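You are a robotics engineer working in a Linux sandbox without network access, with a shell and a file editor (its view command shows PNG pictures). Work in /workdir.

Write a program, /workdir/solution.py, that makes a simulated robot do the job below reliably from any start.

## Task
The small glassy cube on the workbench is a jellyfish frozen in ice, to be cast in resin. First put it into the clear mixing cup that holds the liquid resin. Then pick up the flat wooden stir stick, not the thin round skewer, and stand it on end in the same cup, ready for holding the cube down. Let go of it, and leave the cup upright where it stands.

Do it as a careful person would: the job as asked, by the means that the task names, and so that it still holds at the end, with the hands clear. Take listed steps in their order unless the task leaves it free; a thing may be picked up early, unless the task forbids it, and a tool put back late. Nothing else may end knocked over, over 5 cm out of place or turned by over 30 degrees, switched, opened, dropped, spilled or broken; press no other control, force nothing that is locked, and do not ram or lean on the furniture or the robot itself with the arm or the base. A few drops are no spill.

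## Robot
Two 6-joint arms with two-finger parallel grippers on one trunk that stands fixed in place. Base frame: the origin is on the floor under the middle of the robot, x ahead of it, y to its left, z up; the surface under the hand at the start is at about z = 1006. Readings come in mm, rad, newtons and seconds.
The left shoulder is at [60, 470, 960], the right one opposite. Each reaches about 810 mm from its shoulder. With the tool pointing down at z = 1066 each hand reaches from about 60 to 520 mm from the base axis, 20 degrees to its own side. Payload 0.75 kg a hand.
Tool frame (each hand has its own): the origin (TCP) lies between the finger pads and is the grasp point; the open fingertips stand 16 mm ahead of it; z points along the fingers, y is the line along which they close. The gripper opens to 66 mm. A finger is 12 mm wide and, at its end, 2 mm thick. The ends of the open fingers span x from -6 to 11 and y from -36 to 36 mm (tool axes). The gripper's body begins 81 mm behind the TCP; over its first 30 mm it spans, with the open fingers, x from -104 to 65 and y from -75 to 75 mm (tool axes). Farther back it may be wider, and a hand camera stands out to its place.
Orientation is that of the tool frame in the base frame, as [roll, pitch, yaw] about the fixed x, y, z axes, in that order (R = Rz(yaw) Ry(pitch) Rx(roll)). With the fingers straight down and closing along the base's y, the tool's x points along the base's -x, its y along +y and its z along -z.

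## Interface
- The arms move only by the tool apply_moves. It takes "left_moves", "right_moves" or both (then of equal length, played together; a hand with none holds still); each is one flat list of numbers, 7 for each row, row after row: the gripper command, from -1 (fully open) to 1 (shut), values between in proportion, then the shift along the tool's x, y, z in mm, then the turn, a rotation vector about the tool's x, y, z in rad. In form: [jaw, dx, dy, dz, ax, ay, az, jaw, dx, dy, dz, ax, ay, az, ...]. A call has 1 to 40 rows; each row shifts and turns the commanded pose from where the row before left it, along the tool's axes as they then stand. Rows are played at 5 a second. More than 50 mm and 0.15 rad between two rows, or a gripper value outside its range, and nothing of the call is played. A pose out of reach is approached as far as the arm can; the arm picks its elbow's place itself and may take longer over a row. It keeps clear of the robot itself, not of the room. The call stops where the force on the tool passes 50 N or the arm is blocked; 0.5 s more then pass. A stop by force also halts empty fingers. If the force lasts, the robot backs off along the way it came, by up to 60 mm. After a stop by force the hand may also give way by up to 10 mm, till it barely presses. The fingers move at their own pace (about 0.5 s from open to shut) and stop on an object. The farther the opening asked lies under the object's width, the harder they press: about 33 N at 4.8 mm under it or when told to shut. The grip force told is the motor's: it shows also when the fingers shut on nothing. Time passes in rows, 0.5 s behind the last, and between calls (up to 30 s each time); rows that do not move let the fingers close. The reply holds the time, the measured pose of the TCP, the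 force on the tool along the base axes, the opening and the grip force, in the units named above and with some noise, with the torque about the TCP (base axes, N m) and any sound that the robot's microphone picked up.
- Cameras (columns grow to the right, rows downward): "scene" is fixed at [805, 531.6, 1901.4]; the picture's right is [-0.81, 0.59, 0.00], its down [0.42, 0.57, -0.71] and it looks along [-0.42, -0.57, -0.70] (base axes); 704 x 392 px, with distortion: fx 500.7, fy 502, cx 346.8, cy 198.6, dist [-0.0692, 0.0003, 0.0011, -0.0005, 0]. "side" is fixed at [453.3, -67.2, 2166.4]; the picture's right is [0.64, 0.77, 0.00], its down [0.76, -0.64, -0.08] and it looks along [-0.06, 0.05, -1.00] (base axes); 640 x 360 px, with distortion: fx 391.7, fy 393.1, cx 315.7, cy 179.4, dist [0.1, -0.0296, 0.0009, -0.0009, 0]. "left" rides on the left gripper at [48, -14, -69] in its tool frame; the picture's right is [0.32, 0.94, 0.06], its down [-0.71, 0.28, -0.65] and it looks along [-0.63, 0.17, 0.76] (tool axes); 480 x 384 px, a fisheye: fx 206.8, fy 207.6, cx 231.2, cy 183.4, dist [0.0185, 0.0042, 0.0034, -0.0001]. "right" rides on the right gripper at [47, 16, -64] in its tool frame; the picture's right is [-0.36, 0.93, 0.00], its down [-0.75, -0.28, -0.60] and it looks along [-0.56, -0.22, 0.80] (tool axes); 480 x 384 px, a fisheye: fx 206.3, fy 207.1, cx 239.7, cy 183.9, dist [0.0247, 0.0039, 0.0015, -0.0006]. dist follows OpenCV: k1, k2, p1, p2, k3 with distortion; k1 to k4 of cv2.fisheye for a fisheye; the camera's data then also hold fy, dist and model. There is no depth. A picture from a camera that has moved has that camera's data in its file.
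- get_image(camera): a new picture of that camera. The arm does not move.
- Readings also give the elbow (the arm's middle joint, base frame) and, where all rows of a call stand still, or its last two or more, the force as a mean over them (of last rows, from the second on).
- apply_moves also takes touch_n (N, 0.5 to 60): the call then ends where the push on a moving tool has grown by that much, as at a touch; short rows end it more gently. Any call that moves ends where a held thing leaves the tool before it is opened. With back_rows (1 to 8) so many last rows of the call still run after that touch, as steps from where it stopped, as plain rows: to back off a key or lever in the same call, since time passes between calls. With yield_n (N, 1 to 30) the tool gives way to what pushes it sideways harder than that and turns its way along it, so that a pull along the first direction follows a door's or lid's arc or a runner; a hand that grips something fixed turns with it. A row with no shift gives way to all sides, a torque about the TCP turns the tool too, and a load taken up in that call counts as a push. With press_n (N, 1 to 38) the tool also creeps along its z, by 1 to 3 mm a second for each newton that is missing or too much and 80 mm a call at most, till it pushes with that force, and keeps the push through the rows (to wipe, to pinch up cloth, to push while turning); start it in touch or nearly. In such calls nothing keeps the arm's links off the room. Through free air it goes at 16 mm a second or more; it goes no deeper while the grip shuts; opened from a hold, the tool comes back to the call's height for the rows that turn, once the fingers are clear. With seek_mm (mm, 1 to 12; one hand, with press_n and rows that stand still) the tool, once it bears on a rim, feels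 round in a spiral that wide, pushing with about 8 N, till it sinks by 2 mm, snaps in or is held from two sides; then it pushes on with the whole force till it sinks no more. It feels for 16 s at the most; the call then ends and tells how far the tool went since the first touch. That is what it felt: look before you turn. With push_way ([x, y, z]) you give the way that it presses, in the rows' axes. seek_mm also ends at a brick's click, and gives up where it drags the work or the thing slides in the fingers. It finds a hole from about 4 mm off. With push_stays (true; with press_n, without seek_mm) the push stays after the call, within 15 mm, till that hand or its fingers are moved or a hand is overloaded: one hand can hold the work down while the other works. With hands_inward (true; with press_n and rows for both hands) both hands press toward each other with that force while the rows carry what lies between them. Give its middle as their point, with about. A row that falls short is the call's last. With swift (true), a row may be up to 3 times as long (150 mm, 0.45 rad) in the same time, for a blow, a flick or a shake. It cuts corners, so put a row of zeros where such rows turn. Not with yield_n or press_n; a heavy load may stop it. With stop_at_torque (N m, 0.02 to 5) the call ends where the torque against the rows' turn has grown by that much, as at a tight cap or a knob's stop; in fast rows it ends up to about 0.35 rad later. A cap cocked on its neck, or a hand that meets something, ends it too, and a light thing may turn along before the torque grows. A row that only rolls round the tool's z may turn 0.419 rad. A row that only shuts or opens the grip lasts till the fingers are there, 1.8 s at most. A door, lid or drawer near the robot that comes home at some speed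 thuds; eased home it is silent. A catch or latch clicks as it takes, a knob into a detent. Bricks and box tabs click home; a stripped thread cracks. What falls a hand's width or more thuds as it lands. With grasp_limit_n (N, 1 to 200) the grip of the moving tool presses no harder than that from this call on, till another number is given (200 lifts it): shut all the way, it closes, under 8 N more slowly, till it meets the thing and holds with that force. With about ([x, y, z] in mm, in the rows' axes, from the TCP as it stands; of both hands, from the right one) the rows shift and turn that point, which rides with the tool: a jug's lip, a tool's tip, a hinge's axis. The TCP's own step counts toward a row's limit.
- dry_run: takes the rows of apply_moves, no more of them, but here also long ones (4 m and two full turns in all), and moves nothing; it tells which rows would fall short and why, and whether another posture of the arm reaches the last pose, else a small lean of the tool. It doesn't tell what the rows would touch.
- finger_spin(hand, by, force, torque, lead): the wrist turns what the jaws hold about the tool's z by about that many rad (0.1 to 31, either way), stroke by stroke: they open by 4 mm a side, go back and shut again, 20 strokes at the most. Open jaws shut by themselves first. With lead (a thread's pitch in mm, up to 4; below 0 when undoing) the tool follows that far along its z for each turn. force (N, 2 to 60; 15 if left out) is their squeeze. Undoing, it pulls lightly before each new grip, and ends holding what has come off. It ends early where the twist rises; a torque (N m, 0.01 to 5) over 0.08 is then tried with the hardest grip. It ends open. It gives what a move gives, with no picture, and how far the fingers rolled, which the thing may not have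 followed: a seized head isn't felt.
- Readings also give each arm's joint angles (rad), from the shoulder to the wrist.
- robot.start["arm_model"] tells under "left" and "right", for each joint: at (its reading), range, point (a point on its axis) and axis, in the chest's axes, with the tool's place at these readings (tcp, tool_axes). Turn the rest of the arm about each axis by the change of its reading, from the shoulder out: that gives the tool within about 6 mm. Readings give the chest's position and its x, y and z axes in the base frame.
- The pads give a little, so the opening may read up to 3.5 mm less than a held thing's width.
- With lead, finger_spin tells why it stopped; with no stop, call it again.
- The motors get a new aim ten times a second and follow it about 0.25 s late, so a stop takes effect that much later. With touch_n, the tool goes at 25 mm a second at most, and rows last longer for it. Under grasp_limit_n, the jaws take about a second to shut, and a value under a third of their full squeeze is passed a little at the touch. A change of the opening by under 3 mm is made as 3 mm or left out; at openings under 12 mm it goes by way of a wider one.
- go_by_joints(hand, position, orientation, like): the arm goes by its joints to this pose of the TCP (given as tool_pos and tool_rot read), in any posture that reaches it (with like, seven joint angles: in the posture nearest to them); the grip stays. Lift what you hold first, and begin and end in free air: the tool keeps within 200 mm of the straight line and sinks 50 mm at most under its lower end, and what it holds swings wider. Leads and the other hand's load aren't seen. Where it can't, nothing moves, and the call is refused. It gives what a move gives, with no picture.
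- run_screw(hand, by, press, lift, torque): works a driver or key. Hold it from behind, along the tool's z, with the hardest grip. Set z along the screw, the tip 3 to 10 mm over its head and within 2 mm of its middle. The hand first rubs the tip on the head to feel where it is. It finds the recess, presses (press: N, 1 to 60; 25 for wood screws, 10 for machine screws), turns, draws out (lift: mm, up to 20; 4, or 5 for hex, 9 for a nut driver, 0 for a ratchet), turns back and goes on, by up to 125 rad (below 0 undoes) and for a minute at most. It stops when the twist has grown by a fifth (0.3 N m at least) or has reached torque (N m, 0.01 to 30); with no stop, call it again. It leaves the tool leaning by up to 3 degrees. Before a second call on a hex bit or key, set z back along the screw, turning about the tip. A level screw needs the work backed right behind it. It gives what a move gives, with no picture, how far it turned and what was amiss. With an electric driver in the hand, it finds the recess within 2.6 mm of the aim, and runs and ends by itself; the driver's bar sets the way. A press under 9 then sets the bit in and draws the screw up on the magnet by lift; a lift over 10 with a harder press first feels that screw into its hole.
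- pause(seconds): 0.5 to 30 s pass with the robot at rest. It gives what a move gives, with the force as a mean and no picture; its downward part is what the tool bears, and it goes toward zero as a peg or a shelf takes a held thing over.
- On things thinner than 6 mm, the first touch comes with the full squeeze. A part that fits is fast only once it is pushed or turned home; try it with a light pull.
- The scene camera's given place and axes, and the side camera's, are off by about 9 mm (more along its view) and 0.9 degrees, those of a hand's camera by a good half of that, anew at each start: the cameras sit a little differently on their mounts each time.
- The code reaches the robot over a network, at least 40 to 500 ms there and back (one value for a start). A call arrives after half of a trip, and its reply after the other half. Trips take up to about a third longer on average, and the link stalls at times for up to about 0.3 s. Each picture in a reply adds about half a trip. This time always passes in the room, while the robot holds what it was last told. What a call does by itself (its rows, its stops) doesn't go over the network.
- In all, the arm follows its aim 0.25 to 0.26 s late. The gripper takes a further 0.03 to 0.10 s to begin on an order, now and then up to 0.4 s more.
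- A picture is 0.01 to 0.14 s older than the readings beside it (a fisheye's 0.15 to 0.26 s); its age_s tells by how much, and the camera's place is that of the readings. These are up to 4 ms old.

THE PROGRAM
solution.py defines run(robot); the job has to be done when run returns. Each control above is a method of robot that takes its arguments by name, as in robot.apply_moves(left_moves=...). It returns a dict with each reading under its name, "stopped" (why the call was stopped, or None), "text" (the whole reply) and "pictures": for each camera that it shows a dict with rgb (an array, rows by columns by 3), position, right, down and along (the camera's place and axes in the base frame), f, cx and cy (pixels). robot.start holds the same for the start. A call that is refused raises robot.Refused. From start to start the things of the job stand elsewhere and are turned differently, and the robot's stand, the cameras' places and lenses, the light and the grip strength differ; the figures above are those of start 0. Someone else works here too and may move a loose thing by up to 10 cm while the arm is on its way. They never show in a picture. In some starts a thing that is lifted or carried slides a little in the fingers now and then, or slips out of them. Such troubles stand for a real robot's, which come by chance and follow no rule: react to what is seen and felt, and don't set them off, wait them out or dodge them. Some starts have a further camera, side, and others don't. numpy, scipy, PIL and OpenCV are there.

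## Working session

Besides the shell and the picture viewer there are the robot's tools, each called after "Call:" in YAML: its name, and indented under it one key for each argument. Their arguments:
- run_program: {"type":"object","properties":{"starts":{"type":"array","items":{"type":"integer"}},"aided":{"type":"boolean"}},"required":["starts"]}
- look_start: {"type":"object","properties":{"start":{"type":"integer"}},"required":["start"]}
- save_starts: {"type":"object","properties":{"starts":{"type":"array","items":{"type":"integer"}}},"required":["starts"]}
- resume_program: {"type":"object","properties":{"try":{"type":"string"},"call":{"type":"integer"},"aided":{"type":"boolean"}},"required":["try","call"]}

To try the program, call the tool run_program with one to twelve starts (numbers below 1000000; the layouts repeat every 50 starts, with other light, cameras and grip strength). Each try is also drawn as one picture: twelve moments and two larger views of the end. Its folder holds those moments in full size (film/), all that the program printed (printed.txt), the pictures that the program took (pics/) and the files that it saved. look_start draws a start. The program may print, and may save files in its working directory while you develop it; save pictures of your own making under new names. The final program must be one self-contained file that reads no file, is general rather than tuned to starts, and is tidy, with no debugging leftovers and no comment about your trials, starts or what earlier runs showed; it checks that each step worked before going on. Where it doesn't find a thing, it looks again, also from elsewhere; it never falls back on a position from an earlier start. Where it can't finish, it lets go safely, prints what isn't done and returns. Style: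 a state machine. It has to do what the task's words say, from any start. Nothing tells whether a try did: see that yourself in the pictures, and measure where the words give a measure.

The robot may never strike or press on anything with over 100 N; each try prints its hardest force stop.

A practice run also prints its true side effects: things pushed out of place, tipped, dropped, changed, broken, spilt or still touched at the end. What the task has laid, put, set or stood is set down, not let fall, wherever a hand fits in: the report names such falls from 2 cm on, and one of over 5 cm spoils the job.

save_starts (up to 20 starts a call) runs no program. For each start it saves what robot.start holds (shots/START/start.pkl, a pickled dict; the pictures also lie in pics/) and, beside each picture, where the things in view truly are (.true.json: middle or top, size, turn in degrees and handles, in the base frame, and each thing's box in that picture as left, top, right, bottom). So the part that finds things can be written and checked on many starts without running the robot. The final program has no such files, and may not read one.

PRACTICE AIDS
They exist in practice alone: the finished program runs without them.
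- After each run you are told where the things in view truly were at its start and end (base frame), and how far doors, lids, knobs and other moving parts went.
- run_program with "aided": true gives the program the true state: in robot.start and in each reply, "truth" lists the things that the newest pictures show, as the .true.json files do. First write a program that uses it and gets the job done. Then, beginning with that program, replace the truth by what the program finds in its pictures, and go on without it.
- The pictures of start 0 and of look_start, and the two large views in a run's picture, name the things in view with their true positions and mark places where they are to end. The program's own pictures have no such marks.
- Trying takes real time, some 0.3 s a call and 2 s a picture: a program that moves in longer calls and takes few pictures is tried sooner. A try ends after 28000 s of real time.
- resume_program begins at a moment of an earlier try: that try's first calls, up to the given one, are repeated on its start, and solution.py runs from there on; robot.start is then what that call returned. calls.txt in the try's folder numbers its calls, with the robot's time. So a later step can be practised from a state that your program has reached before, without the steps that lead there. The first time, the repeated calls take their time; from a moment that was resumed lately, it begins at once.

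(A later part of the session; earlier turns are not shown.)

```bash
cd /workdir
cat > net.py <<'E'
"""numpy U-Net: forward/backward on one picture."""
import numpy as np,cv2
from numpy.lib.stride_tricks import as_strided
from scipy.linalg.blas import sgemm
CH=("cube","stick","cup","mouth","tin","hidden","low","tall")
WIDTHS=(16,32,48,48,48)
def shapes(W=WIDTHS):
    S=[];c=12
    for w in W: S+=[(c,w),(w,w)];c=w
    S+=[(W[i],W[i-1]) for i in range(len(W)-2,0,-1)]
    return S+[(W[0],W[0]),(W[0],len(CH))]
def init(rng,W=WIDTHS):
    P=[];S=shapes(W)
    for k,(a,b) in enumerate(S):
        g=.5 if(k%2==1 and k<2*len(W)) else .2 if k==len(S)-1 else .8 if k>=2*len(W) else 1
        P+=[(rng.normal(size=(9*a,b))*g*np.sqrt(2/9/a)).astype('f4'),np.zeros(b,'f4')]
    P[-1]-=3.5
    return P
def pad(x):
    h,w,c=x.shape;p=np.zeros((h+3,w+2,c),'f4');p[1:h+1,1:-1]=x;return p.reshape(-1,c)
def conv_p(p,h,w,W,b=None):
    c=p.shape[1];n=h*(w+2);y=np.empty((n,W.shape[-1]),'f4');y[:]=0 if b is None else b;W=W.reshape(9,c,-1)
    step=max(128,900000//(c*W.shape[2]))
    for s in range(0,n,step):
        e=min(n,s+step);yt=y[s:e].T
        for k in range(9):
            o=k//3*(w+2)+k%3;sgemm(1.,W[k].T,p[s+o:e+o].T,1.,yt,0,0,1)
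    return y.reshape(h,w+2,-1)[:,:w]
def conv_b(p,dy,W,need=True):
    h,w,co=dy.shape;c=p.shape[1];q=pad(dy);n=h*(w+2);d=q[w+3:w+3+n];dW=np.zeros((9,c,co),'f4')
    step=max(128,900000//(c*co))
    for s in range(0,n,step):
        e=min(n,s+step);dt=d[s:e].T
        for k in range(9):
            o=k//3*(w+2)+k%3;sgemm(1.,dt,p[s+o:e+o].T,1.,dW[k].T,0,1,1)
    db=np.ones(n,'f4')@d
    dx=conv_p(q,h,w,np.ascontiguousarray(W.reshape(9,c,co)[::-1].transpose(0,2,1))) if need else None
    return dx,dW.reshape(9*c,co),db
def rs(x,f): return cv2.resize(x,None,fx=f,fy=f,interpolation=cv2.INTER_LINEAR)
def up_b(d):
    for _ in range(2):
        e,o=d[0::2],d[1::2];r=.75*(e+o);r[1:]+=.25*o[:-1];r[:-1]+=.25*e[1:];r[0]+=.25*e[0];r[-1]+=.25*o[-1];d=r.transpose(1,0,2)
    return d
def s2d(x):
    h,w,_=x.shape;return x.reshape(h//2,2,w//2,6).transpose(0,2,1,3).reshape(h//2,w//2,12)
def forward(P,x,tape=None):
    k=0;L=(len(P)//2)//3
    def cv(x,relu=True):
        nonlocal k
        p=pad(x);y=conv_p(p,*x.shape[:2],P[2*k],P[2*k+1]);k+=1
        y=np.maximum(y,0) if relu else np.ascontiguousarray(y)
        if tape is not None: tape.append((p,y>0 if relu else None))
        return y
    x=s2d(x);sk=[]
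    for l in range(L):
        x=cv(rs(x,.5) if l else x);x=x+cv(x);sk.append(x)
    for s in sk[-2::-1]: x=cv(rs(x,2)+s)
    return cv(x,False)
def backward(P,tape,d):
    G=[None]*len(P);k=len(tape);L=k//3
    def bk(d):
        nonlocal k
        k-=1;p,m=tape[k]
        dx,G[2*k],G[2*k+1]=conv_b(p,d if m is None else d*m,P[2*k],k>0);return dx
    d=bk(d);sk=[]
    for l in range(L-1): d=bk(d);sk.append(d);d=up_b(d)
    for l in range(L-1,-1,-1):
        d=bk(d+bk(d))
        if l:
            s=np.ascontiguousarray(sk[l-1]);h,w,c=d.shape;s.reshape(h,2,w,2,c)[:]+=(.25*d)[:,None,:,None];d=s
    return G
def level_of(rgb): return max(float(np.percentile(rgb[::4,::4],80)),20.)
def predict(P,rgb):
    h,w,_=rgb.shape;x=np.pad(rgb,((0,-h%32),(0,-w%32),(0,0))).astype('f4')
    z=forward(P,np.log(x/level_of(rgb)+np.float32(.2))*np.float32(1.5))
    return 1/(1+np.exp(-np.clip(z[:h//2,:w//2],-30,30)))
if __name__=='__main__':
    import time
    cv2.setNumThreads(1);rng=np.random.default_rng(0)
    for W in[(16,32,48,48,48),(24,32,48,48,48),(32,32,48,48,48)]:
        P=init(rng,W);x=rng.normal(size=(256,256,3)).astype('f4');t0=time.time()
        for i in range(20): tp=[];z=forward(P,x,tp)
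        t1=time.time();d=rng.normal(size=z.shape).astype('f4')
        for i in range(20): G=backward(P,tp,d)
        print(W,sum(p.size for p in P),(t1-t0)/20,(time.time()-t1)/20,z.std())
    for k in(0,7,16,22):
        v=G[k]/np.linalg.norm(G[k]);e=2e-3;Q=list(P);Q[k]=P[k]+e*v;a=(forward(Q,x)*d).sum(dtype='f8');Q[k]=P[k]-e*v;print(k,(a-(forward(Q,x)*d).sum(dtype='f8'))/2/e,(G[k]*v).sum())
E
export OPENBLAS_NUM_THREADS=1 MALLOC_MMAP_THRESHOLD_=100000000 MALLOC_TRIM_THRESHOLD_=200000000; python3 net.py; python3 lay.py | tail -32 | cut -c1-100; grep -l moved$ runs/*/out.txt
```

```text
(16, 32, 48, 48, 48) 178488 0.006273317337036133 0.008111512660980225 0.5524198
(24, 32, 48, 48, 48) 190328 0.009033715724945069 0.01386958360671997 0.52007836
(32, 32, 48, 48, 48) 204472 0.008809149265289307 0.01385948657989502 0.29796177
0 615.3745831670676 615.50714
7 67.6430829362289 67.376686
16 823.0375227594777 826.39026
22 2070.9834311082886 2082.7002
29 z  -67   cube L 546 R 712  g cup L 783 R 707  stick L 943 R 441  tin along  -12 gap   38 cup alon
30 z   62   cube L 896 R 535  g cup L1050 R 635  stick L1174 R 550  tin along    9 gap    5 cup alon
31 z  -53   cube L 530 R 881  g cup L 675 R 810  stick L 812 R 650  cup along -232 gap  -53 cube-cup
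32 z   51   cube L 411 R1121  g cup L 631 R1087  stick L 654 R 890  cup along -222 gap  -22 cube-cup
33 z  -80   cube L 311 R 779  g cup L 569 R 523  stick L 739 R 364  tin along   12 gap   -0 cup alon
34 z   26   cube L 666 R 565  g cup L 870 R 656  stick L1050 R 572  tin along  -12 gap    5 cup alon
35 z -144   cube L 454 R 758  g cup L 740 R 625  stick L 791 R 442  tin along   10 gap    7 cup alon
36 z  -63   cube L 501 R 700  g cup L 710 R 771  stick L 775 R 536  tin along    9 gap   17 cup alon
37 z  -61   cube L 462 R 618  g cup L 695 R 684  stick L 828 R 504  tin along  -11 gap   10 cup alon
38 z  -70   cube L 541 R 737  g cup L 752 R 667  stick L 887 R 547  tin along   -7 gap    0 cup alon
39 z -166   cube L 588 R 589  g cup L 668 R 711  stick L 869 R 580  tin along   16 gap   11 cup alon
jellyfish ice cube 40 [48. 48. 39.] [48. 48. 40.]
mixing cup 40 [100.  98. 131.] [101. 100. 133.]
stir stick 40 [209.  22.   3.] [209.  23.   4.]
kitchen scale tare button 15 [0. 0. 0.] [0. 0. 0.]
sanding block 26 [89. 43. 25.] [90. 44. 30.]
stick tin 34 [ 79.  79. 115.] [ 80.  80. 116.]
measuring beaker 10 [56. 54. 67.] [57. 56. 75.]
sanding block 2 20 [89. 43. 25.] [90. 44. 30.]
ice cube mould 13 [56. 56. 49.] [63. 63. 60.]
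kitchen scale 11 [177. 229.  18.] [178. 230.  19.]
vent valve 6 [0. 0. 0.] [0. 0. 0.]
vacuum chamber lid 5 [0. 0. 0.] [0. 0. 0.]
blue dye bottle cap 12 [25. 25. 14.] [28. 28. 18.]
blue dye bottle 7 [35. 35. 97.] [ 38.  38. 118.]
hard felt polishing block 12 [73. 41. 29.] [74. 42. 34.]
tongs 10 [261.  44.  29.] [301.  51.  34.]
bamboo skewer 9 [196.   2.   2.] [221.   3.   3.]
pump valve 3 [0. 0. 0.] [0. 0. 0.]
spare mixing cup 5 [100.  98. 127.] [101.  99. 141.]
distilled water bottle cap 2 [34. 34. 16.] [38. 38. 18.]
distilled water bottle 1 [ 71.  71. 218.] [ 71.  71. 218.]
```

```bash
cd /workdir && ls -la && ls src runs | head -120 && wc -l src/*.py *.py
```

```text
total 80
drwxr-xr-x  8 agent agent 4096 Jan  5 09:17 .
drwxr-xr-x 22 root  root  4096 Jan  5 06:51 ..
-rw-r--r--  1 agent agent 1722 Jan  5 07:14 geo.py
-rw-r--r--  1 agent agent 1263 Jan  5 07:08 lay.py
-rw-r--r--  1 agent agent  748 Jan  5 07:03 mont.py
-rw-r--r--  1 agent agent  560 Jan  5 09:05 moved.py
-rw-r--r--  1 agent agent 3945 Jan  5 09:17 net.py
-rw-r--r--  1 agent agent  204 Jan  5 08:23 outs.sh
drwxr-xr-x  2 agent agent 4096 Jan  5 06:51 pics
-rw-r--r--  1 agent agent 1368 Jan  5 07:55 plantest.py
drwxr-xr-x 56 agent agent 4096 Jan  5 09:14 runs
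drwxr-xr-x 42 agent agent 4096 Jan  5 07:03 shots
-rw-r--r--  1 agent agent  794 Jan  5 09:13 solution.py
drwxr-xr-x  2 agent agent 4096 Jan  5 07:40 src
drwxr-xr-x  3 agent agent 4096 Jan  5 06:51 start0
-rw-r--r--  1 agent agent  885 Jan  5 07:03 summ.py
-rw-r--r--  1 agent agent  423 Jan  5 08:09 tl.py
drwxr-xr-x  2 agent agent 4096 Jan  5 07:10 v
-rw-r--r--  1 agent agent  744 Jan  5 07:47 vlog.py
runs:
003_start0
004_start11
004_start27
005_start27
006_start27
007_start20
008_start10
008_start21
009_start58
009_start63
010_start113
010_start73
010_start78
010_start80
010_start82
010_start84
011_start0
011_start1
011_start10
011_start11
011_start2
011_start23
011_start3
011_start4
011_start5
011_start6
011_start7
011_start9
012_start12
012_start14
012_start15
012_start16
012_start17
012_start18
012_start19
012_start20
012_start21
012_start22
012_start57
012_start61
013_start24
013_start25
013_start26
013_start27
013_start28
013_start29
013_start30
013_start31
013_start33
013_start34
013_start61
013_start72
014_start33
015_start33

src:
a_base.py
b_arm.py
d_plan.py
kin0.py
t_collect.py
t_truth.py
   89 src/a_base.py
  154 src/b_arm.py
  316 src/d_plan.py
   64 src/kin0.py
  132 src/t_collect.py
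   27 src/t_truth.py
   31 geo.py
   24 lay.py
   16 mont.py
   10 moved.py
   87 net.py
   20 plantest.py
   12 solution.py
   14 summ.py
    5 tl.py
   14 vlog.py
 1015 total
```

```bash
cd /workdir && cat src/a_base.py src/b_arm.py
```

```text
"""Put the ice cube into the cup of resin, then stand the stir stick in the same cup.

A small segmentation network outlines the things in each picture. A Kalman filter fits
their shapes, the bench's height and the errors of the cameras and hands to these
outlines. A state machine (class Job) plans, moves and checks each step with that estimate.
Lengths are in mm, angles in rad, and poses are 4 x 4 matrices in the base frame.
"""
import base64
import itertools
import zlib
from collections import namedtuple

import cv2
import numpy as np
from scipy import ndimage
from scipy.spatial.transform import Rotation

UP = np.array([0.0, 0.0, 1.0])
FULL_OPENING = 66.0
FRICTION = 11.0                              # N; the joints' friction reads as less than this
FINGERTIP = np.array([2.0, 0.0, 16.0])       # middle of the fingers' ends, tool frame
FINGERTIP_EDGE = np.array([7.0, 0.0, 16.0])  # their edge on the side of the hand camera


class StepFailed(Exception):
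    """A step did not work out; the state machine looks again and starts it anew."""


# ---------------------------------------------------------------- geometry

def unit(v):
    return v / np.maximum(np.linalg.norm(v, axis=-1, keepdims=True), 1e-9)


def heading_of(v):
    return np.arctan2(v[1], v[0])


def level(heading):
    """The horizontal unit vector with this heading."""
    return np.array([np.cos(heading), np.sin(heading), 0.0])


def turn(rotvec):
    return cv2.Rodrigues(np.array(rotvec, float))[0]


def turn_between(a, b):
    """The rotation vector that takes pose a to pose b, in a's axes."""
    return Rotation.from_matrix(a[:3, :3].T @ b[:3, :3]).as_rotvec()


def frame(position, axes=np.eye(3)):
    pose = np.eye(4)
    pose[:3, :3], pose[:3, 3] = axes, position
    return pose


def shifted(pose, shift):
    return frame(pose[:3, 3] + shift, pose[:3, :3])


def transform(pose, points):
    return points @ pose[:3, :3].T + pose[:3, 3]


def tool_axes(heading, tilt):
    """Fingers down, then swung out by tilt toward the heading; the camera is underneath."""
    return turn(heading * UP) @ turn([0, np.pi - tilt, 0])


def eased(count):
    """Fractions of a move: about count even steps, with a gentle start and end."""
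    steps = np.r_[0.3, 0.65, np.ones(max(count - 2, 0)), 0.7, 0.35] if count > 1 else np.ones(1)
    return np.cumsum(steps) / steps.sum()


def box_points(low, high, spacing):
    """Points on the surface of a box."""
    axes = [np.linspace(a, b, int(np.ceil((b - a) / spacing)) + 1) for a, b in zip(low, high)]
    grid = np.stack(np.meshgrid(*axes), -1).reshape(-1, 3)
    return grid[((grid == low) | (grid == high)).any(1)]


def distance_to_segment(points, a, b):
    along = np.clip((points - a) @ (b - a) / ((b - a) @ (b - a)), 0, 1)
    return np.linalg.norm(points - a - along[:, None] * (b - a), axis=1)


# ---------------------------------------------------------------- arms

class Arm:
    """One arm: its kinematics, its shape and its moves.

    Poses given to it are true poses. `error` (a shift, then a rotation vector, in base
    axes) tells how the true hand lies against the pose that the motors read.
    """

    HOUSING = np.vstack([box_points((-27, -75, -103), (30, 75, -75), 20),
                         box_points((-104, -21, -140), (-55, 21, -97), 22),
                         box_points((-35, -35, -230), (35, 35, -125), 35)])

    def __init__(self, robot, name):
        self.robot, self.name = robot, name
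        start = robot.start
        model = start["arm_model"][name]
        shoulder, elbow, wrist = (np.array(model["point"][i]) for i in (1, 3, 5))
        upper = elbow - shoulder
        self.shoulder = shoulder + start["chest position"]
        self.side = np.sign(self.shoulder[1])
        self.links = np.linalg.norm([upper, wrist - elbow, model["tcp"] - wrist], axis=1)
        outward = np.cross(model["axis"][1], UP)
        self.crank = np.arctan2(upper @ outward, upper[2]) - model["at"][1]
        self.low, self.high = np.array(model["range"])[[0, 1, 3, 4, 5, 6]].T
        self.low[4] = 0.1   # the wrist stays bent one way, clear of its singularity
        self.error = np.zeros(6)
        self.jaw = -1.0
        self.take(start)
        self.aim = self.reading
        self.camera = transform(np.linalg.inv(self.reading), start["pictures"][name]["position"])

    def take(self, reply):
        axes = Rotation.from_euler("xyz", reply[self.name + "_tool_rot"]).as_matrix()
        self.reading = frame(reply[self.name + "_tool_pos"], axes)
        self.opening = reply[self.name + "_gripper_width"]
        # The upward push on the hand that would account for the torque at the shoulder.
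        lever = self.reading[:3, 3] - self.shoulder
        torque = np.cross(lever, reply[self.name + "_wrist_force"]) + 1e3 * np.array(reply[self.name + "_moment"])
        axis = np.cross(level(self.inverse(self.reading)[0][0]), UP)
        self.support = torque @ axis / max(np.hypot(*lever[:2]), 100.0)

    @property
    def pose(self):
        return frame(self.reading[:3, 3] + self.error[:3], turn(self.error[3:]) @ self.reading[:3, :3])

    def as_read(self, pose):
        return frame(pose[:3, 3] - self.error[:3], turn(-self.error[3:]) @ pose[:3, :3])

    def elbow(self, joints):
        pitch = joints[1] + self.crank
        return self.shoulder + self.links[0] * (np.sin(pitch) * level(joints[0]) + np.cos(pitch) * UP)

    def forward(self, joints):
        forearm = turn(joints[0] * UP) @ turn([0, joints[1] + joints[2], 0])
        axes = forearm @ turn(joints[3] * UP) @ turn([0, joints[4], 0]) @ turn(joints[5] * UP)
        return frame(self.elbow(joints) + self.links[1] * forearm[:, 2] + self.links[2] * axes[:, 2], axes)

    def inverse(self, reading):
        """The joints that give this reading, and how much reach is left there."""
        upper, fore, hand = self.links
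        wrist = reading[:3, 3] - hand * reading[:3, 2] - self.shoulder
        spare = upper + fore - np.linalg.norm(wrist)
        span = upper + fore - np.clip(spare, 2.0, 500.0)
        pitch = np.arctan2(np.hypot(*wrist[:2]), wrist[2])
        first = pitch - np.arccos((upper ** 2 + span ** 2 - fore ** 2) / (2 * upper * span))
        second = pitch + np.arccos((fore ** 2 + span ** 2 - upper ** 2) / (2 * fore * span))
        m = (turn(heading_of(wrist) * UP) @ turn([0, second, 0])).T @ reading[:3, :3]
        return np.array([heading_of(wrist), first - self.crank, second - first + self.crank,
                         np.arctan2(m[1, 2], m[0, 2]), np.arccos(np.clip(m[2, 2], -1, 1)),
                         np.arctan2(m[2, 1], -m[2, 0])]), spare

    def joints_for(self, pose, margin=1.0):
        """The joints for a true pose, or None if it is too near the end of the arm's range."""
        joints, spare = self.inverse(self.as_read(pose))
        room = min((joints - self.low).min(), (self.high - joints).min())
        return joints if spare > 3 + 9 * margin and room > 0.02 + 0.07 * margin else None

    def hand_points(self, opening):
        """Points on the hand's surface in the tool frame."""
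        back = np.r_[0:64:8, 73, 91]
        edges = np.interp(back, [0, 68], [-3, -24]), np.interp(back, [0, 62], [7, 31])
        outside = opening / 2 + np.interp(back, [0, 62], [2, 25])
        fingers = [np.c_[x, sign * outside, FINGERTIP[2] - back]
                   for x in (*edges, np.mean(edges, 0)) for sign in (-1, 1)]
        camera = self.camera + 12 * unit(box_points(-np.ones(3), np.ones(3), 1))
        return np.vstack([*fingers, self.HOUSING, camera])

    def play(self, aims, **options):
        """Send the commanded pose through these poses, a row for each."""
        for first in range(0, len(aims), 40):
            rows, last = [], self.aim
            for aim in aims[first:first + 40]:
                rows += [self.jaw, *last[:3, :3].T @ (aim - last)[:3, 3], *turn_between(last, aim)]
                last = aim
            reply = self.robot.apply_moves(**{self.name + "_moves": [float(v) for v in rows]}, **options)
            self.take(reply)
            self.aim = self.reading if reply["stopped"] else last
            if reply["stopped"]:
                raise StepFailed(reply["stopped"])

    def straight(self, goal, step):
        """Move the commanded pose to goal along a line, as far as the joints allow."""
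        shift, rotvec = (goal - self.aim)[:3, 3], turn_between(self.aim, goal)
        count = int(max(np.linalg.norm(shift) / step, np.linalg.norm(rotvec) / 0.08)) + 1
        aims = []
        for part in eased(count):
            joints, _ = self.inverse(frame(self.aim[:3, 3] + part * shift,
                                           self.aim[:3, :3] @ turn(part * rotvec)))
            aims.append(self.forward(np.clip(joints, self.low + 0.01, self.high - 0.01)))
        self.play(aims)

    def line(self, pose, step=25.0):
        self.straight(self.as_read(pose), step)

    def nudge(self, shift, step=8.0):
        self.straight(shifted(self.aim, shift), step)

    def close_in(self, pose, step=10.0):
        """Move by what still separates the hand from pose, whatever the joints' lag."""
        goal = self.as_read(pose)
        lag = (self.aim - self.reading)[:3, 3]
        lag *= min(1.0, 35.0 / max(np.linalg.norm(lag), 1.0))
        twist = np.clip(turn_between(self.reading, self.aim), -0.05, 0.05)
        self.straight(frame(goal[:3, 3] + lag, goal[:3, :3] @ turn(twist)), step)

    def settle(self, pose, across=1.3, height=3.0):
        for _ in range(5):
            miss = (pose - self.pose)[:3, 3]
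            if np.hypot(*miss[:2]) < across and abs(miss[2]) < height:
                break
            self.close_in(pose)

    def touch_down(self, pose):
        """Lower the hand toward pose in small steps, until the bench pushes back."""
        for _ in range(20):
            miss = (pose - self.pose)[:3, 3]
            if self.support > (FRICTION if miss[2] > -4 else 1.3 * FRICTION) or (self.reading - self.aim)[2, 3] > 22:
                break
            self.nudge(np.r_[0.6 * miss[:2] * (miss[2] < -5), min(miss[2] + 10, -3)])
        if abs(self.pose[2, 3] - pose[2, 3]) > 12:
            raise StepFailed(f"the {self.name} hand does not feel the bench where it should be")

    def open_to(self, opening):
        self.jaw = float(np.clip(1 - 2 * opening / FULL_OPENING, -1, 1))
        self.play([self.aim])

    def shut(self):
        """Close slowly, so that nothing is flicked away, and then squeeze."""
        self.jaw = 1.0
        for force in (4, 200):
            self.play([self.aim], grasp_limit_n=force)
```

```bash
cd /workdir && cat src/d_plan.py
```

```text
# ---------------------------------------------------------------- planning

Grasp = namedtuple("Grasp", "cost pose opening")
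Delivery = namedtuple("Delivery", "cost poses")

FLOATING_HEIGHT = 0.63   # of the floating cube's middle, as a share of the cup's height
CUP_WALL = 2.0
CUP_FLOOR = 3.0
CUBE_RELEASE = 7.0       # how much the fingers open inside the cup


class Planner:
    """Chooses grasps, ways into the cup and ways between them for the estimated scene."""

    def __init__(self, scene, arms):
        self.scene, self.arms = scene, arms
        self.random = np.random.default_rng(0)

    def ceiling(self):
        """A height above the things that stand in the working area."""
        return self.scene.bench + 1.08 * self.scene.size("cup")[2]

    def thing_points(self, name, pose):
        half = self.scene.size(name) / 2 - (2.0 if name == "cube" else 0.0)   # its edges are round
        return transform(pose, box_points(-half, half, 22))

    def gap_to_vessel(self, name, points, hollow=False):
        width, _, height = self.scene.size(name)
        offset = points - self.scene.pose(name)[:3, 3]
        radius, z = np.hypot(offset[:, 0], offset[:, 1]), offset[:, 2] + height / 2
        foot, rim = np.array([TAPER[name] * width / 2, 0]), np.array([width / 2, height])
        wall = distance_to_segment(np.c_[radius, z], foot, rim)
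        inside = radius < np.interp(z, [0, height], [foot[0], rim[0]])
        return np.where(inside, wall - CUP_WALL if hollow else z - height, wall).min()

    def gap(self, points, target=None, into_cup=False):
        """The least distance from the points to anything on the bench but the target."""
        gaps = [self.gap_to_vessel("cup", points, into_cup), self.scene.clutter.distance(points).min()]
        if self.scene.found("tin"):
            gaps.append(self.gap_to_vessel("tin", points))
        for name in ("cube", "stick"):
            if name != target and self.scene.place[name] == "bench" and self.scene.found(name):
                local = np.abs(transform(np.linalg.inv(self.scene.pose(name)), points))
                beyond = np.maximum(local - self.scene.size(name) / 2, 0)
                gaps.append(np.linalg.norm(beyond, axis=1).min())
        return min(gaps)

    def within_reach(self, arm, pose, pivot=np.zeros(3), margin=0.7):
        """The pose, swung outward about a point of the tool until the arm reaches it."""
        centre = transform(pose, pivot)
        axis = unit(np.cross(pose[:3, 2], (centre - arm.shoulder) * [1, 1, 0]))
        for angle in np.arange(0, 1.2, 0.05):
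            axes = turn(angle * axis) @ pose[:3, :3]
            swung = frame(centre - axes @ pivot, axes)
            if arm.joints_for(swung, margin) is not None:
                return swung
        return None

    def raised(self, arm, pose, points, height):
        """A reachable pose over the given one, with all these points of the tool above height."""
        inward = unit((arm.shoulder - pose[:3, 3]) * [1, 1, 0])
        for back in (0, 40, 80, 130, 200):
            goal = shifted(pose, back * inward)
            for _ in range(4):
                missing = height - transform(goal, points)[:, 2].min()
                goal = self.within_reach(arm, shifted(goal, max(missing, 0) * UP))
                if goal is None or np.linalg.norm(turn_between(pose, goal)) > 0.5 + back / 300:
                    break
                if missing < 1:
                    return goal
        raise StepFailed(f"the {arm.name} hand cannot get above the things")

    def route(self, arm, goal, points):
        """Commanded poses that take the hand and its load to goal, above everything."""
        first, last = arm.inverse(arm.aim)[0], arm.joints_for(goal, 0)
        if last is None:
            raise StepFailed(f"a pose is out of the {arm.name} arm's reach")
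        others = [transform(a.pose, np.array([0, 0, -100.0])) for a in self.arms.values() if a is not arm]

        def room(joints):
            world = transform(arm.forward(joints), points)
            return np.array([world[:, 2].min() - self.ceiling(),
                             world[:, 0].min() - arm.shoulder[0],
                             distance_to_segment(world, arm.shoulder, arm.elbow(joints)).min() - 60,
                             *(np.linalg.norm(world - hand, axis=1).min() - 150 for hand in others)])

        ways = [np.array([first, last])]
        for spread in np.linspace(0.1, 1.0, 200):
            detour = spread * self.random.normal([0, -0.4, 0, 0, 0, 0], [0.2, 0.3, 0.4, 0.8, 0.6, 0.8])
            shares = (0.5,) if len(ways) % 2 else (0.15, 0.85)
            vias = [np.clip(first + share * (last - first) + detour,
                            arm.low + [0, 0, 0.5, 0.15, 0.25, 0.15], arm.high - 0.15) for share in shares]
            ways.append(np.array([first, *vias, last]))
        at_first, at_last = room(first), room(last)
        for way in sorted(ways, key=lambda w: np.linalg.norm(np.diff(w, axis=0), axis=1).sum()):
            marks = np.r_[0, np.cumsum(np.linalg.norm(np.diff(way, axis=0), axis=1))]
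            along = np.linspace(0, marks[-1], 41)
            path = np.transpose([np.interp(along, marks, column) for column in way.T])
            if all((room(joints) > np.minimum(np.minimum(at_first + 20 * gone, 40),
                                              at_last + 20 * (marks[-1] - gone)) - 4).all()
                   for joints, gone in zip(path, along)):
                return self.paced(arm, path)
        raise StepFailed(f"no free way for the {arm.name} arm")

    @staticmethod
    def paced(arm, path):
        """Poses along a path of joints, a row apart."""
        poses = [arm.forward(joints) for joints in path]
        effort = [max(np.linalg.norm((b - a)[:3, 3]) / 34, np.linalg.norm(turn_between(a, b)) / 0.12,
                      np.abs(change).max() / 0.15, 1e-6)
                  for a, b, change in zip(poses, poses[1:], np.diff(path, axis=0))]
        marks = np.r_[0, np.cumsum(effort)]
        along = marks[-1] * eased(int(marks[-1]) + 1)
        return [arm.forward(joints) for joints in np.transpose([np.interp(along, marks, c) for c in path.T])]

    def lookout(self, arm, target, offset=np.zeros(3)):
        """A pose high on the arm's own side, clear of the work, from which its camera sees target."""
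        for inward in (0, 40, 80):
            position = arm.shoulder + [220 - inward, -arm.side * (120 - inward), 0] + offset
            position[2] = np.clip(self.scene.bench + 330 - arm.shoulder[2], 180, 340) + arm.shoulder[2]
            sight = target - position
            tilt = np.clip(np.arctan2(np.hypot(*sight[:2]), -sight[2]) - 0.1, 0.3, 1.1)
            pose = self.within_reach(arm, frame(position, tool_axes(np.clip(heading_of(sight), -1.7, 1.7), tilt)))
            if pose is not None:
                return pose
        raise StepFailed(f"the {arm.name} hand has no place to look from")

    def view_of_cup(self, arm, entry, points):
        """A pose near the entry from which the camera sees the rim past the fingers and their load."""
        rim = self.scene.pose("cup")[:3, 3] + self.scene.size("cup")[2] / 2 * UP
        camera_on_top = entry[2, 0] > 0
        ahead = level(heading_of(np.cross(entry[:3, 1], UP)) + np.pi * camera_on_top)
        clear_sight = -0.05 if camera_on_top else 0.25   # from the tool's z toward the fingers
        options = []
        for back, dip, rise in itertools.product(range(0, 330, 15), np.arange(0, 1.0, 0.12), (25, 55)):
            pose = frame(entry[:3, 3] - back * ahead, turn(dip * np.cross(UP, ahead)) @ entry[:3, :3])
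            pose = shifted(pose, (self.ceiling() + rise - transform(pose, points)[:, 2].min()) * UP)
            sight = transform(np.linalg.inv(pose), rim) - arm.camera
            off_axis = abs(np.arctan2(-sight[0], sight[2]) - clear_sight)
            if arm.joints_for(pose) is not None:
                options.append((1500 * max(off_axis - 0.15, 0) + back + 300 * dip + rise, pose))
        return min(options, key=lambda option: option[0])[1] if options else entry

    def cube_grasps(self, pose):
        """Across two faces, the fingertips a little above the middle."""
        size = self.scene.size("cube")
        for quarter, tilt in itertools.product(range(4), np.arange(-0.2, 1.0, 0.08)):
            heading = heading_of(pose[:, 0]) + quarter * np.pi / 2
            axes = tool_axes(heading, tilt)
            pinch = pose[:3, 3] + 0.1 * size[2] * UP + 4 * level(heading)
            yield Grasp(12 * abs(tilt - 0.4), frame(pinch - axes @ FINGERTIP, axes), FULL_OPENING)

    def stick_grasps(self, pose):
        """Across the edges near an end, the fingertips on the bench, the hand leaning out over that end."""
        length, width, _ = self.scene.size("stick")
        for end, inset, tilt, cant in itertools.product((0, 1), (14, 19, 24, 29, 34),
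                                                        np.arange(0.2, 0.7, 0.08), (0, -0.03, 0.03)):
            heading = heading_of(pose[:, 0]) + end * np.pi
            axes = turn(cant * level(heading)) @ tool_axes(heading, tilt)
            pinch = pose[:3, 3] - (length / 2 - inset) * level(heading)
            pinch[2] = self.scene.bench
            yield Grasp(25 * abs(tilt - 0.52) + 0.5 * abs(inset - 22) + 800 * abs(cant),
                        frame(pinch - axes @ FINGERTIP_EDGE, axes), width + 16)

    def grasps(self, arm, name, pose, margin=1.0):
        """The grasps that this arm can make of a thing lying at pose, the best first."""
        options = []
        for grasp in self.cube_grasps(pose) if name == "cube" else self.stick_grasps(pose):
            joints = arm.joints_for(grasp.pose, margin)
            if joints is None or arm.joints_for(shifted(grasp.pose, 30 * UP), 0) is None:
                continue
            hand = arm.hand_points(grasp.opening)
            points = transform(grasp.pose, hand)
            gap = min(self.gap(np.vstack([points, points + 30 * UP]), name),
                      points[hand[:, 2] < -30, 2].min() - self.scene.bench - 8)
            if gap > -4:
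                crowding = 2.0 * max(10 - gap, 0) + 6.0 * max(3 - gap, 0)
                options.append(grasp._replace(cost=grasp.cost + crowding + 3 * abs(joints[5]) + abs(joints[3])))
        return sorted(options, key=lambda grasp: grasp.cost)

    def cube_delivery(self, arm, held, margin):
        """Entry and release poses that bring the cube as far down to the resin as the hand fits."""
        cup, height = self.scene.pose("cup")[:3, 3], self.scene.size("cup")[2]
        floating = cup + (FLOATING_HEIGHT - 0.5) * height * UP
        points = np.vstack([arm.hand_points(self.scene.size("cube")[0] + CUBE_RELEASE),
                            self.thing_points("cube", held)])
        upright = held[:3, np.argmax(np.abs(held[2, :3]))]
        level_tilt = np.arctan(upright[0] / upright[2])
        options = sorted((drop + 9 * abs(tilt - level_tilt) + 5 * abs(swing) + 0.2 * abs(ahead), drop, tilt, swing, ahead)
                         for drop in range(12, 49, 3) for tilt in np.arange(0.05, 1.25, 0.07)
                         for swing in (0, -0.4, 0.4) for ahead in (-4, 0, 4, 8, 12))
        for cost, drop, tilt, swing, ahead in options:
            heading = heading_of(cup - arm.shoulder) + swing
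            axes = tool_axes(heading, tilt)
            release = frame(floating + drop * UP + ahead * level(heading) - axes @ held[:3, 3], axes)
            if arm.joints_for(release, margin) is None:
                continue
            world = transform(release, points)
            if self.gap(world, "cube", into_cup=True) < 3 + margin:
                continue
            rise = self.scene.bench + height + 16 - world[:, 2].min()
            entry = self.within_reach(arm, shifted(release, rise * UP), held[:3, 3], margin)
            if entry is not None and np.linalg.norm(turn_between(entry, release)) < 0.45:
                return Delivery(cost, [entry, release])
        return None

    def stick_delivery(self, arm, held, margin):
        """Poses that take the stick's free end down the cup's near wall, as upright as the reach allows."""
        cup = self.scene.pose("cup")[:3, 3]
        width, _, height = self.scene.size("cup")
        down = held[:3, 0] * np.sign(held[:3, 0] @ (held[:3, 3] - FINGERTIP))
        foot = held[:3, 3] + self.scene.size("stick")[0] / 2 * down
        across = unit(np.cross(down, np.cross([0, 1, 0], down)))
        in_tool = np.transpose([np.cross(across, down), across, down])
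        rim = width / 2 - CUP_WALL
        # The foot's depth under the rim, and how far inside the rim the stick passes.
        stations = [(-24, 38), (13, 34), (17, 7), (45, 7), (85, 7), (height - CUP_FLOOR, 7)]
        options = []
        for swing in np.arange(-1.2, 1.21, 0.1):
            heading = heading_of(cup - arm.shoulder) + swing
            poses, leans, postures = [], [], []
            for depth, inset in stations:
                for lean in np.arange(0.1, 0.62, 0.03):
                    axes = tool_axes(heading, lean) @ turn(np.pi * UP) @ in_tool.T
                    ahead = inset - rim + max(depth, 0) * np.tan(lean)
                    pose = frame(cup + ahead * level(heading) + (height / 2 - depth) * UP - axes @ foot, axes)
                    joints = arm.joints_for(pose, margin)
                    if joints is not None and ahead < TAPER["cup"] * rim - 14:
                        poses.append(pose), leans.append(lean), postures.append(joints)
                        break
            if len(poses) < len(stations) or np.abs(np.diff(postures, axis=0)).max() > 0.6:
                continue
            gap = self.gap(transform(poses[-1], arm.hand_points(45)), "stick")
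            bend = min(joints[4] for joints in postures)
            if gap > 4:
                travel = np.abs(postures[0] - arm.inverse(arm.aim)[0]).sum()
                options.append(Delivery(60 * np.mean(leans[1:]) + 3 * abs(swing) + 40 * max(0.5 - bend, 0)
                                        + 1.5 * max(18 - gap, 0) + 1.5 * travel, poses))
        return min(options, key=lambda option: option.cost, default=None)

    def delivery(self, arm, name, held, margin=1.0):
        """How this arm gets a thing into the cup; held is the thing's pose in the tool frame."""
        return (self.cube_delivery if name == "cube" else self.stick_delivery)(arm, held, margin)

    def direct_grasp(self, arm, name, pose):
        """The arm's best grasp from which it also gets the thing into the cup, or None."""
        options = []
        for grasp in self.grasps(arm, name, pose)[:3]:
            delivery = self.delivery(arm, name, np.linalg.inv(grasp.pose) @ pose)
            if delivery is not None:
                options.append(grasp._replace(cost=grasp.cost + delivery.cost))
        return min(options, key=lambda grasp: grasp.cost, default=None)

    def choose_grasp(self, name):
        """The arm and the grasp for a thing; failing a direct one, any that lets it be passed on."""
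        pose = self.scene.pose(name)
        options = [(arm, self.direct_grasp(arm, name, pose)) for arm in self.arms.values()]
        options = [option for option in options if option[1] is not None]
        for margin in (1.0, 0.2):
            options = options or [(arm, grasp) for arm in self.arms.values()
                                  for grasp in self.grasps(arm, name, pose, margin)[:1]]
        if not options:
            raise StepFailed(f"no hand can grasp the {name}")
        return min(options, key=lambda option: option[1].cost)

    def stick_sweep(self):
        """An arm, and two poses between which its shut fingertips swing an end of the stick into reach."""
        pose, (length, width, _) = self.scene.pose("stick"), self.scene.size("stick")
        options = []
        for arm, end, angle in itertools.product(self.arms.values(), (-1, 1), (0.3, 0.45)):
            along = end * level(heading_of(pose[:, 0]))
            sense = np.sign(np.cross(UP, along) @ (arm.shoulder - pose[:3, 3]))
            pull = sense * np.cross(UP, along)
            after = self.grasps(arm, "stick", frame(pose[:3, 3], turn(sense * angle * UP) @ pose[:3, :3]), 2.0)
            hand = arm.hand_points(0)
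            for inset, lean, roll in itertools.product((16, 26), (0, 0.2, 0.4), (-2.1, -1.1, 1.1, 2.1)):
                spot = pose[:3, 3] + (length / 2 - inset) * along - (width / 2 + 12) * pull
                axes = turn(lean * np.cross(UP, along)) @ tool_axes(heading_of(-pull), 0.2) @ turn(roll * UP)
                first = self.within_reach(arm, frame(spot - axes @ FINGERTIP, axes), FINGERTIP, 1.5)
                if first is None:
                    continue
                first = shifted(first, (self.scene.bench - transform(first, hand)[:, 2].min()) * UP)
                last = shifted(first, (10 + (length / 2 - inset) * np.tan(angle)) * pull)
                gap = min(self.gap(transform(first, hand), "stick"), self.gap(transform(last, hand), "stick"),
                          transform(first, hand[hand[:, 2] < -30])[:, 2].min() - self.scene.bench)
                if gap > 0:
                    cost = (after[0].cost if after else 100) + 30 * angle + 3 * max(14 - gap, 0)
                    options.append((cost - 0.2 * inset - 20 * abs(first[2, 2]) + abs(roll), arm, first, last))
        if not options:
            raise StepFailed("no hand reaches the stick")
        return min(options, key=lambda option: option[0])[1:]

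    def relay_pose(self, arm, name, held):
        """A hand pose that lays the thing on a bare spot from which the other arm can deliver it."""
        other = next(a for a in self.arms.values() if a is not arm)
        middle = (arm.shoulder + other.shoulder) / 2
        facing = heading_of(np.cross(np.linalg.inv(held)[:3, 1], UP))   # of the hand, in the thing's frame
        options = []
        for x, y, swing in itertools.product(range(200, 560, 25), range(-250, 251, 25), (0, 0.35, 0.7)):
            spot = np.array([middle[0] + x, middle[1] + y, self.scene.bench + self.scene.size(name)[2] / 2])
            pose = frame(spot, turn((heading_of(spot - arm.shoulder) - arm.side * swing - facing) * UP))
            hand = pose @ np.linalg.inv(held)
            half = self.scene.size(name) * [0.5, 0.5, 0] + [25, 25, 0]
            if arm.joints_for(hand) is None or not self.scene.clutter.bare(transform(pose, box_points(-half, half, 15))):
                continue
            gap = self.gap(np.vstack([transform(hand, arm.hand_points(FULL_OPENING)),
                                      self.thing_points(name, pose)]), name)
            if gap > 15:
                farthest = max(np.linalg.norm(spot - a.shoulder) for a in self.arms.values())
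                options.append((farthest + 3 * max(50 - gap, 0), pose, hand))
        for _, pose, hand in sorted(options, key=lambda option: option[0])[:25]:
            if self.direct_grasp(other, name, pose) is not None:
                return hand
        return None
```

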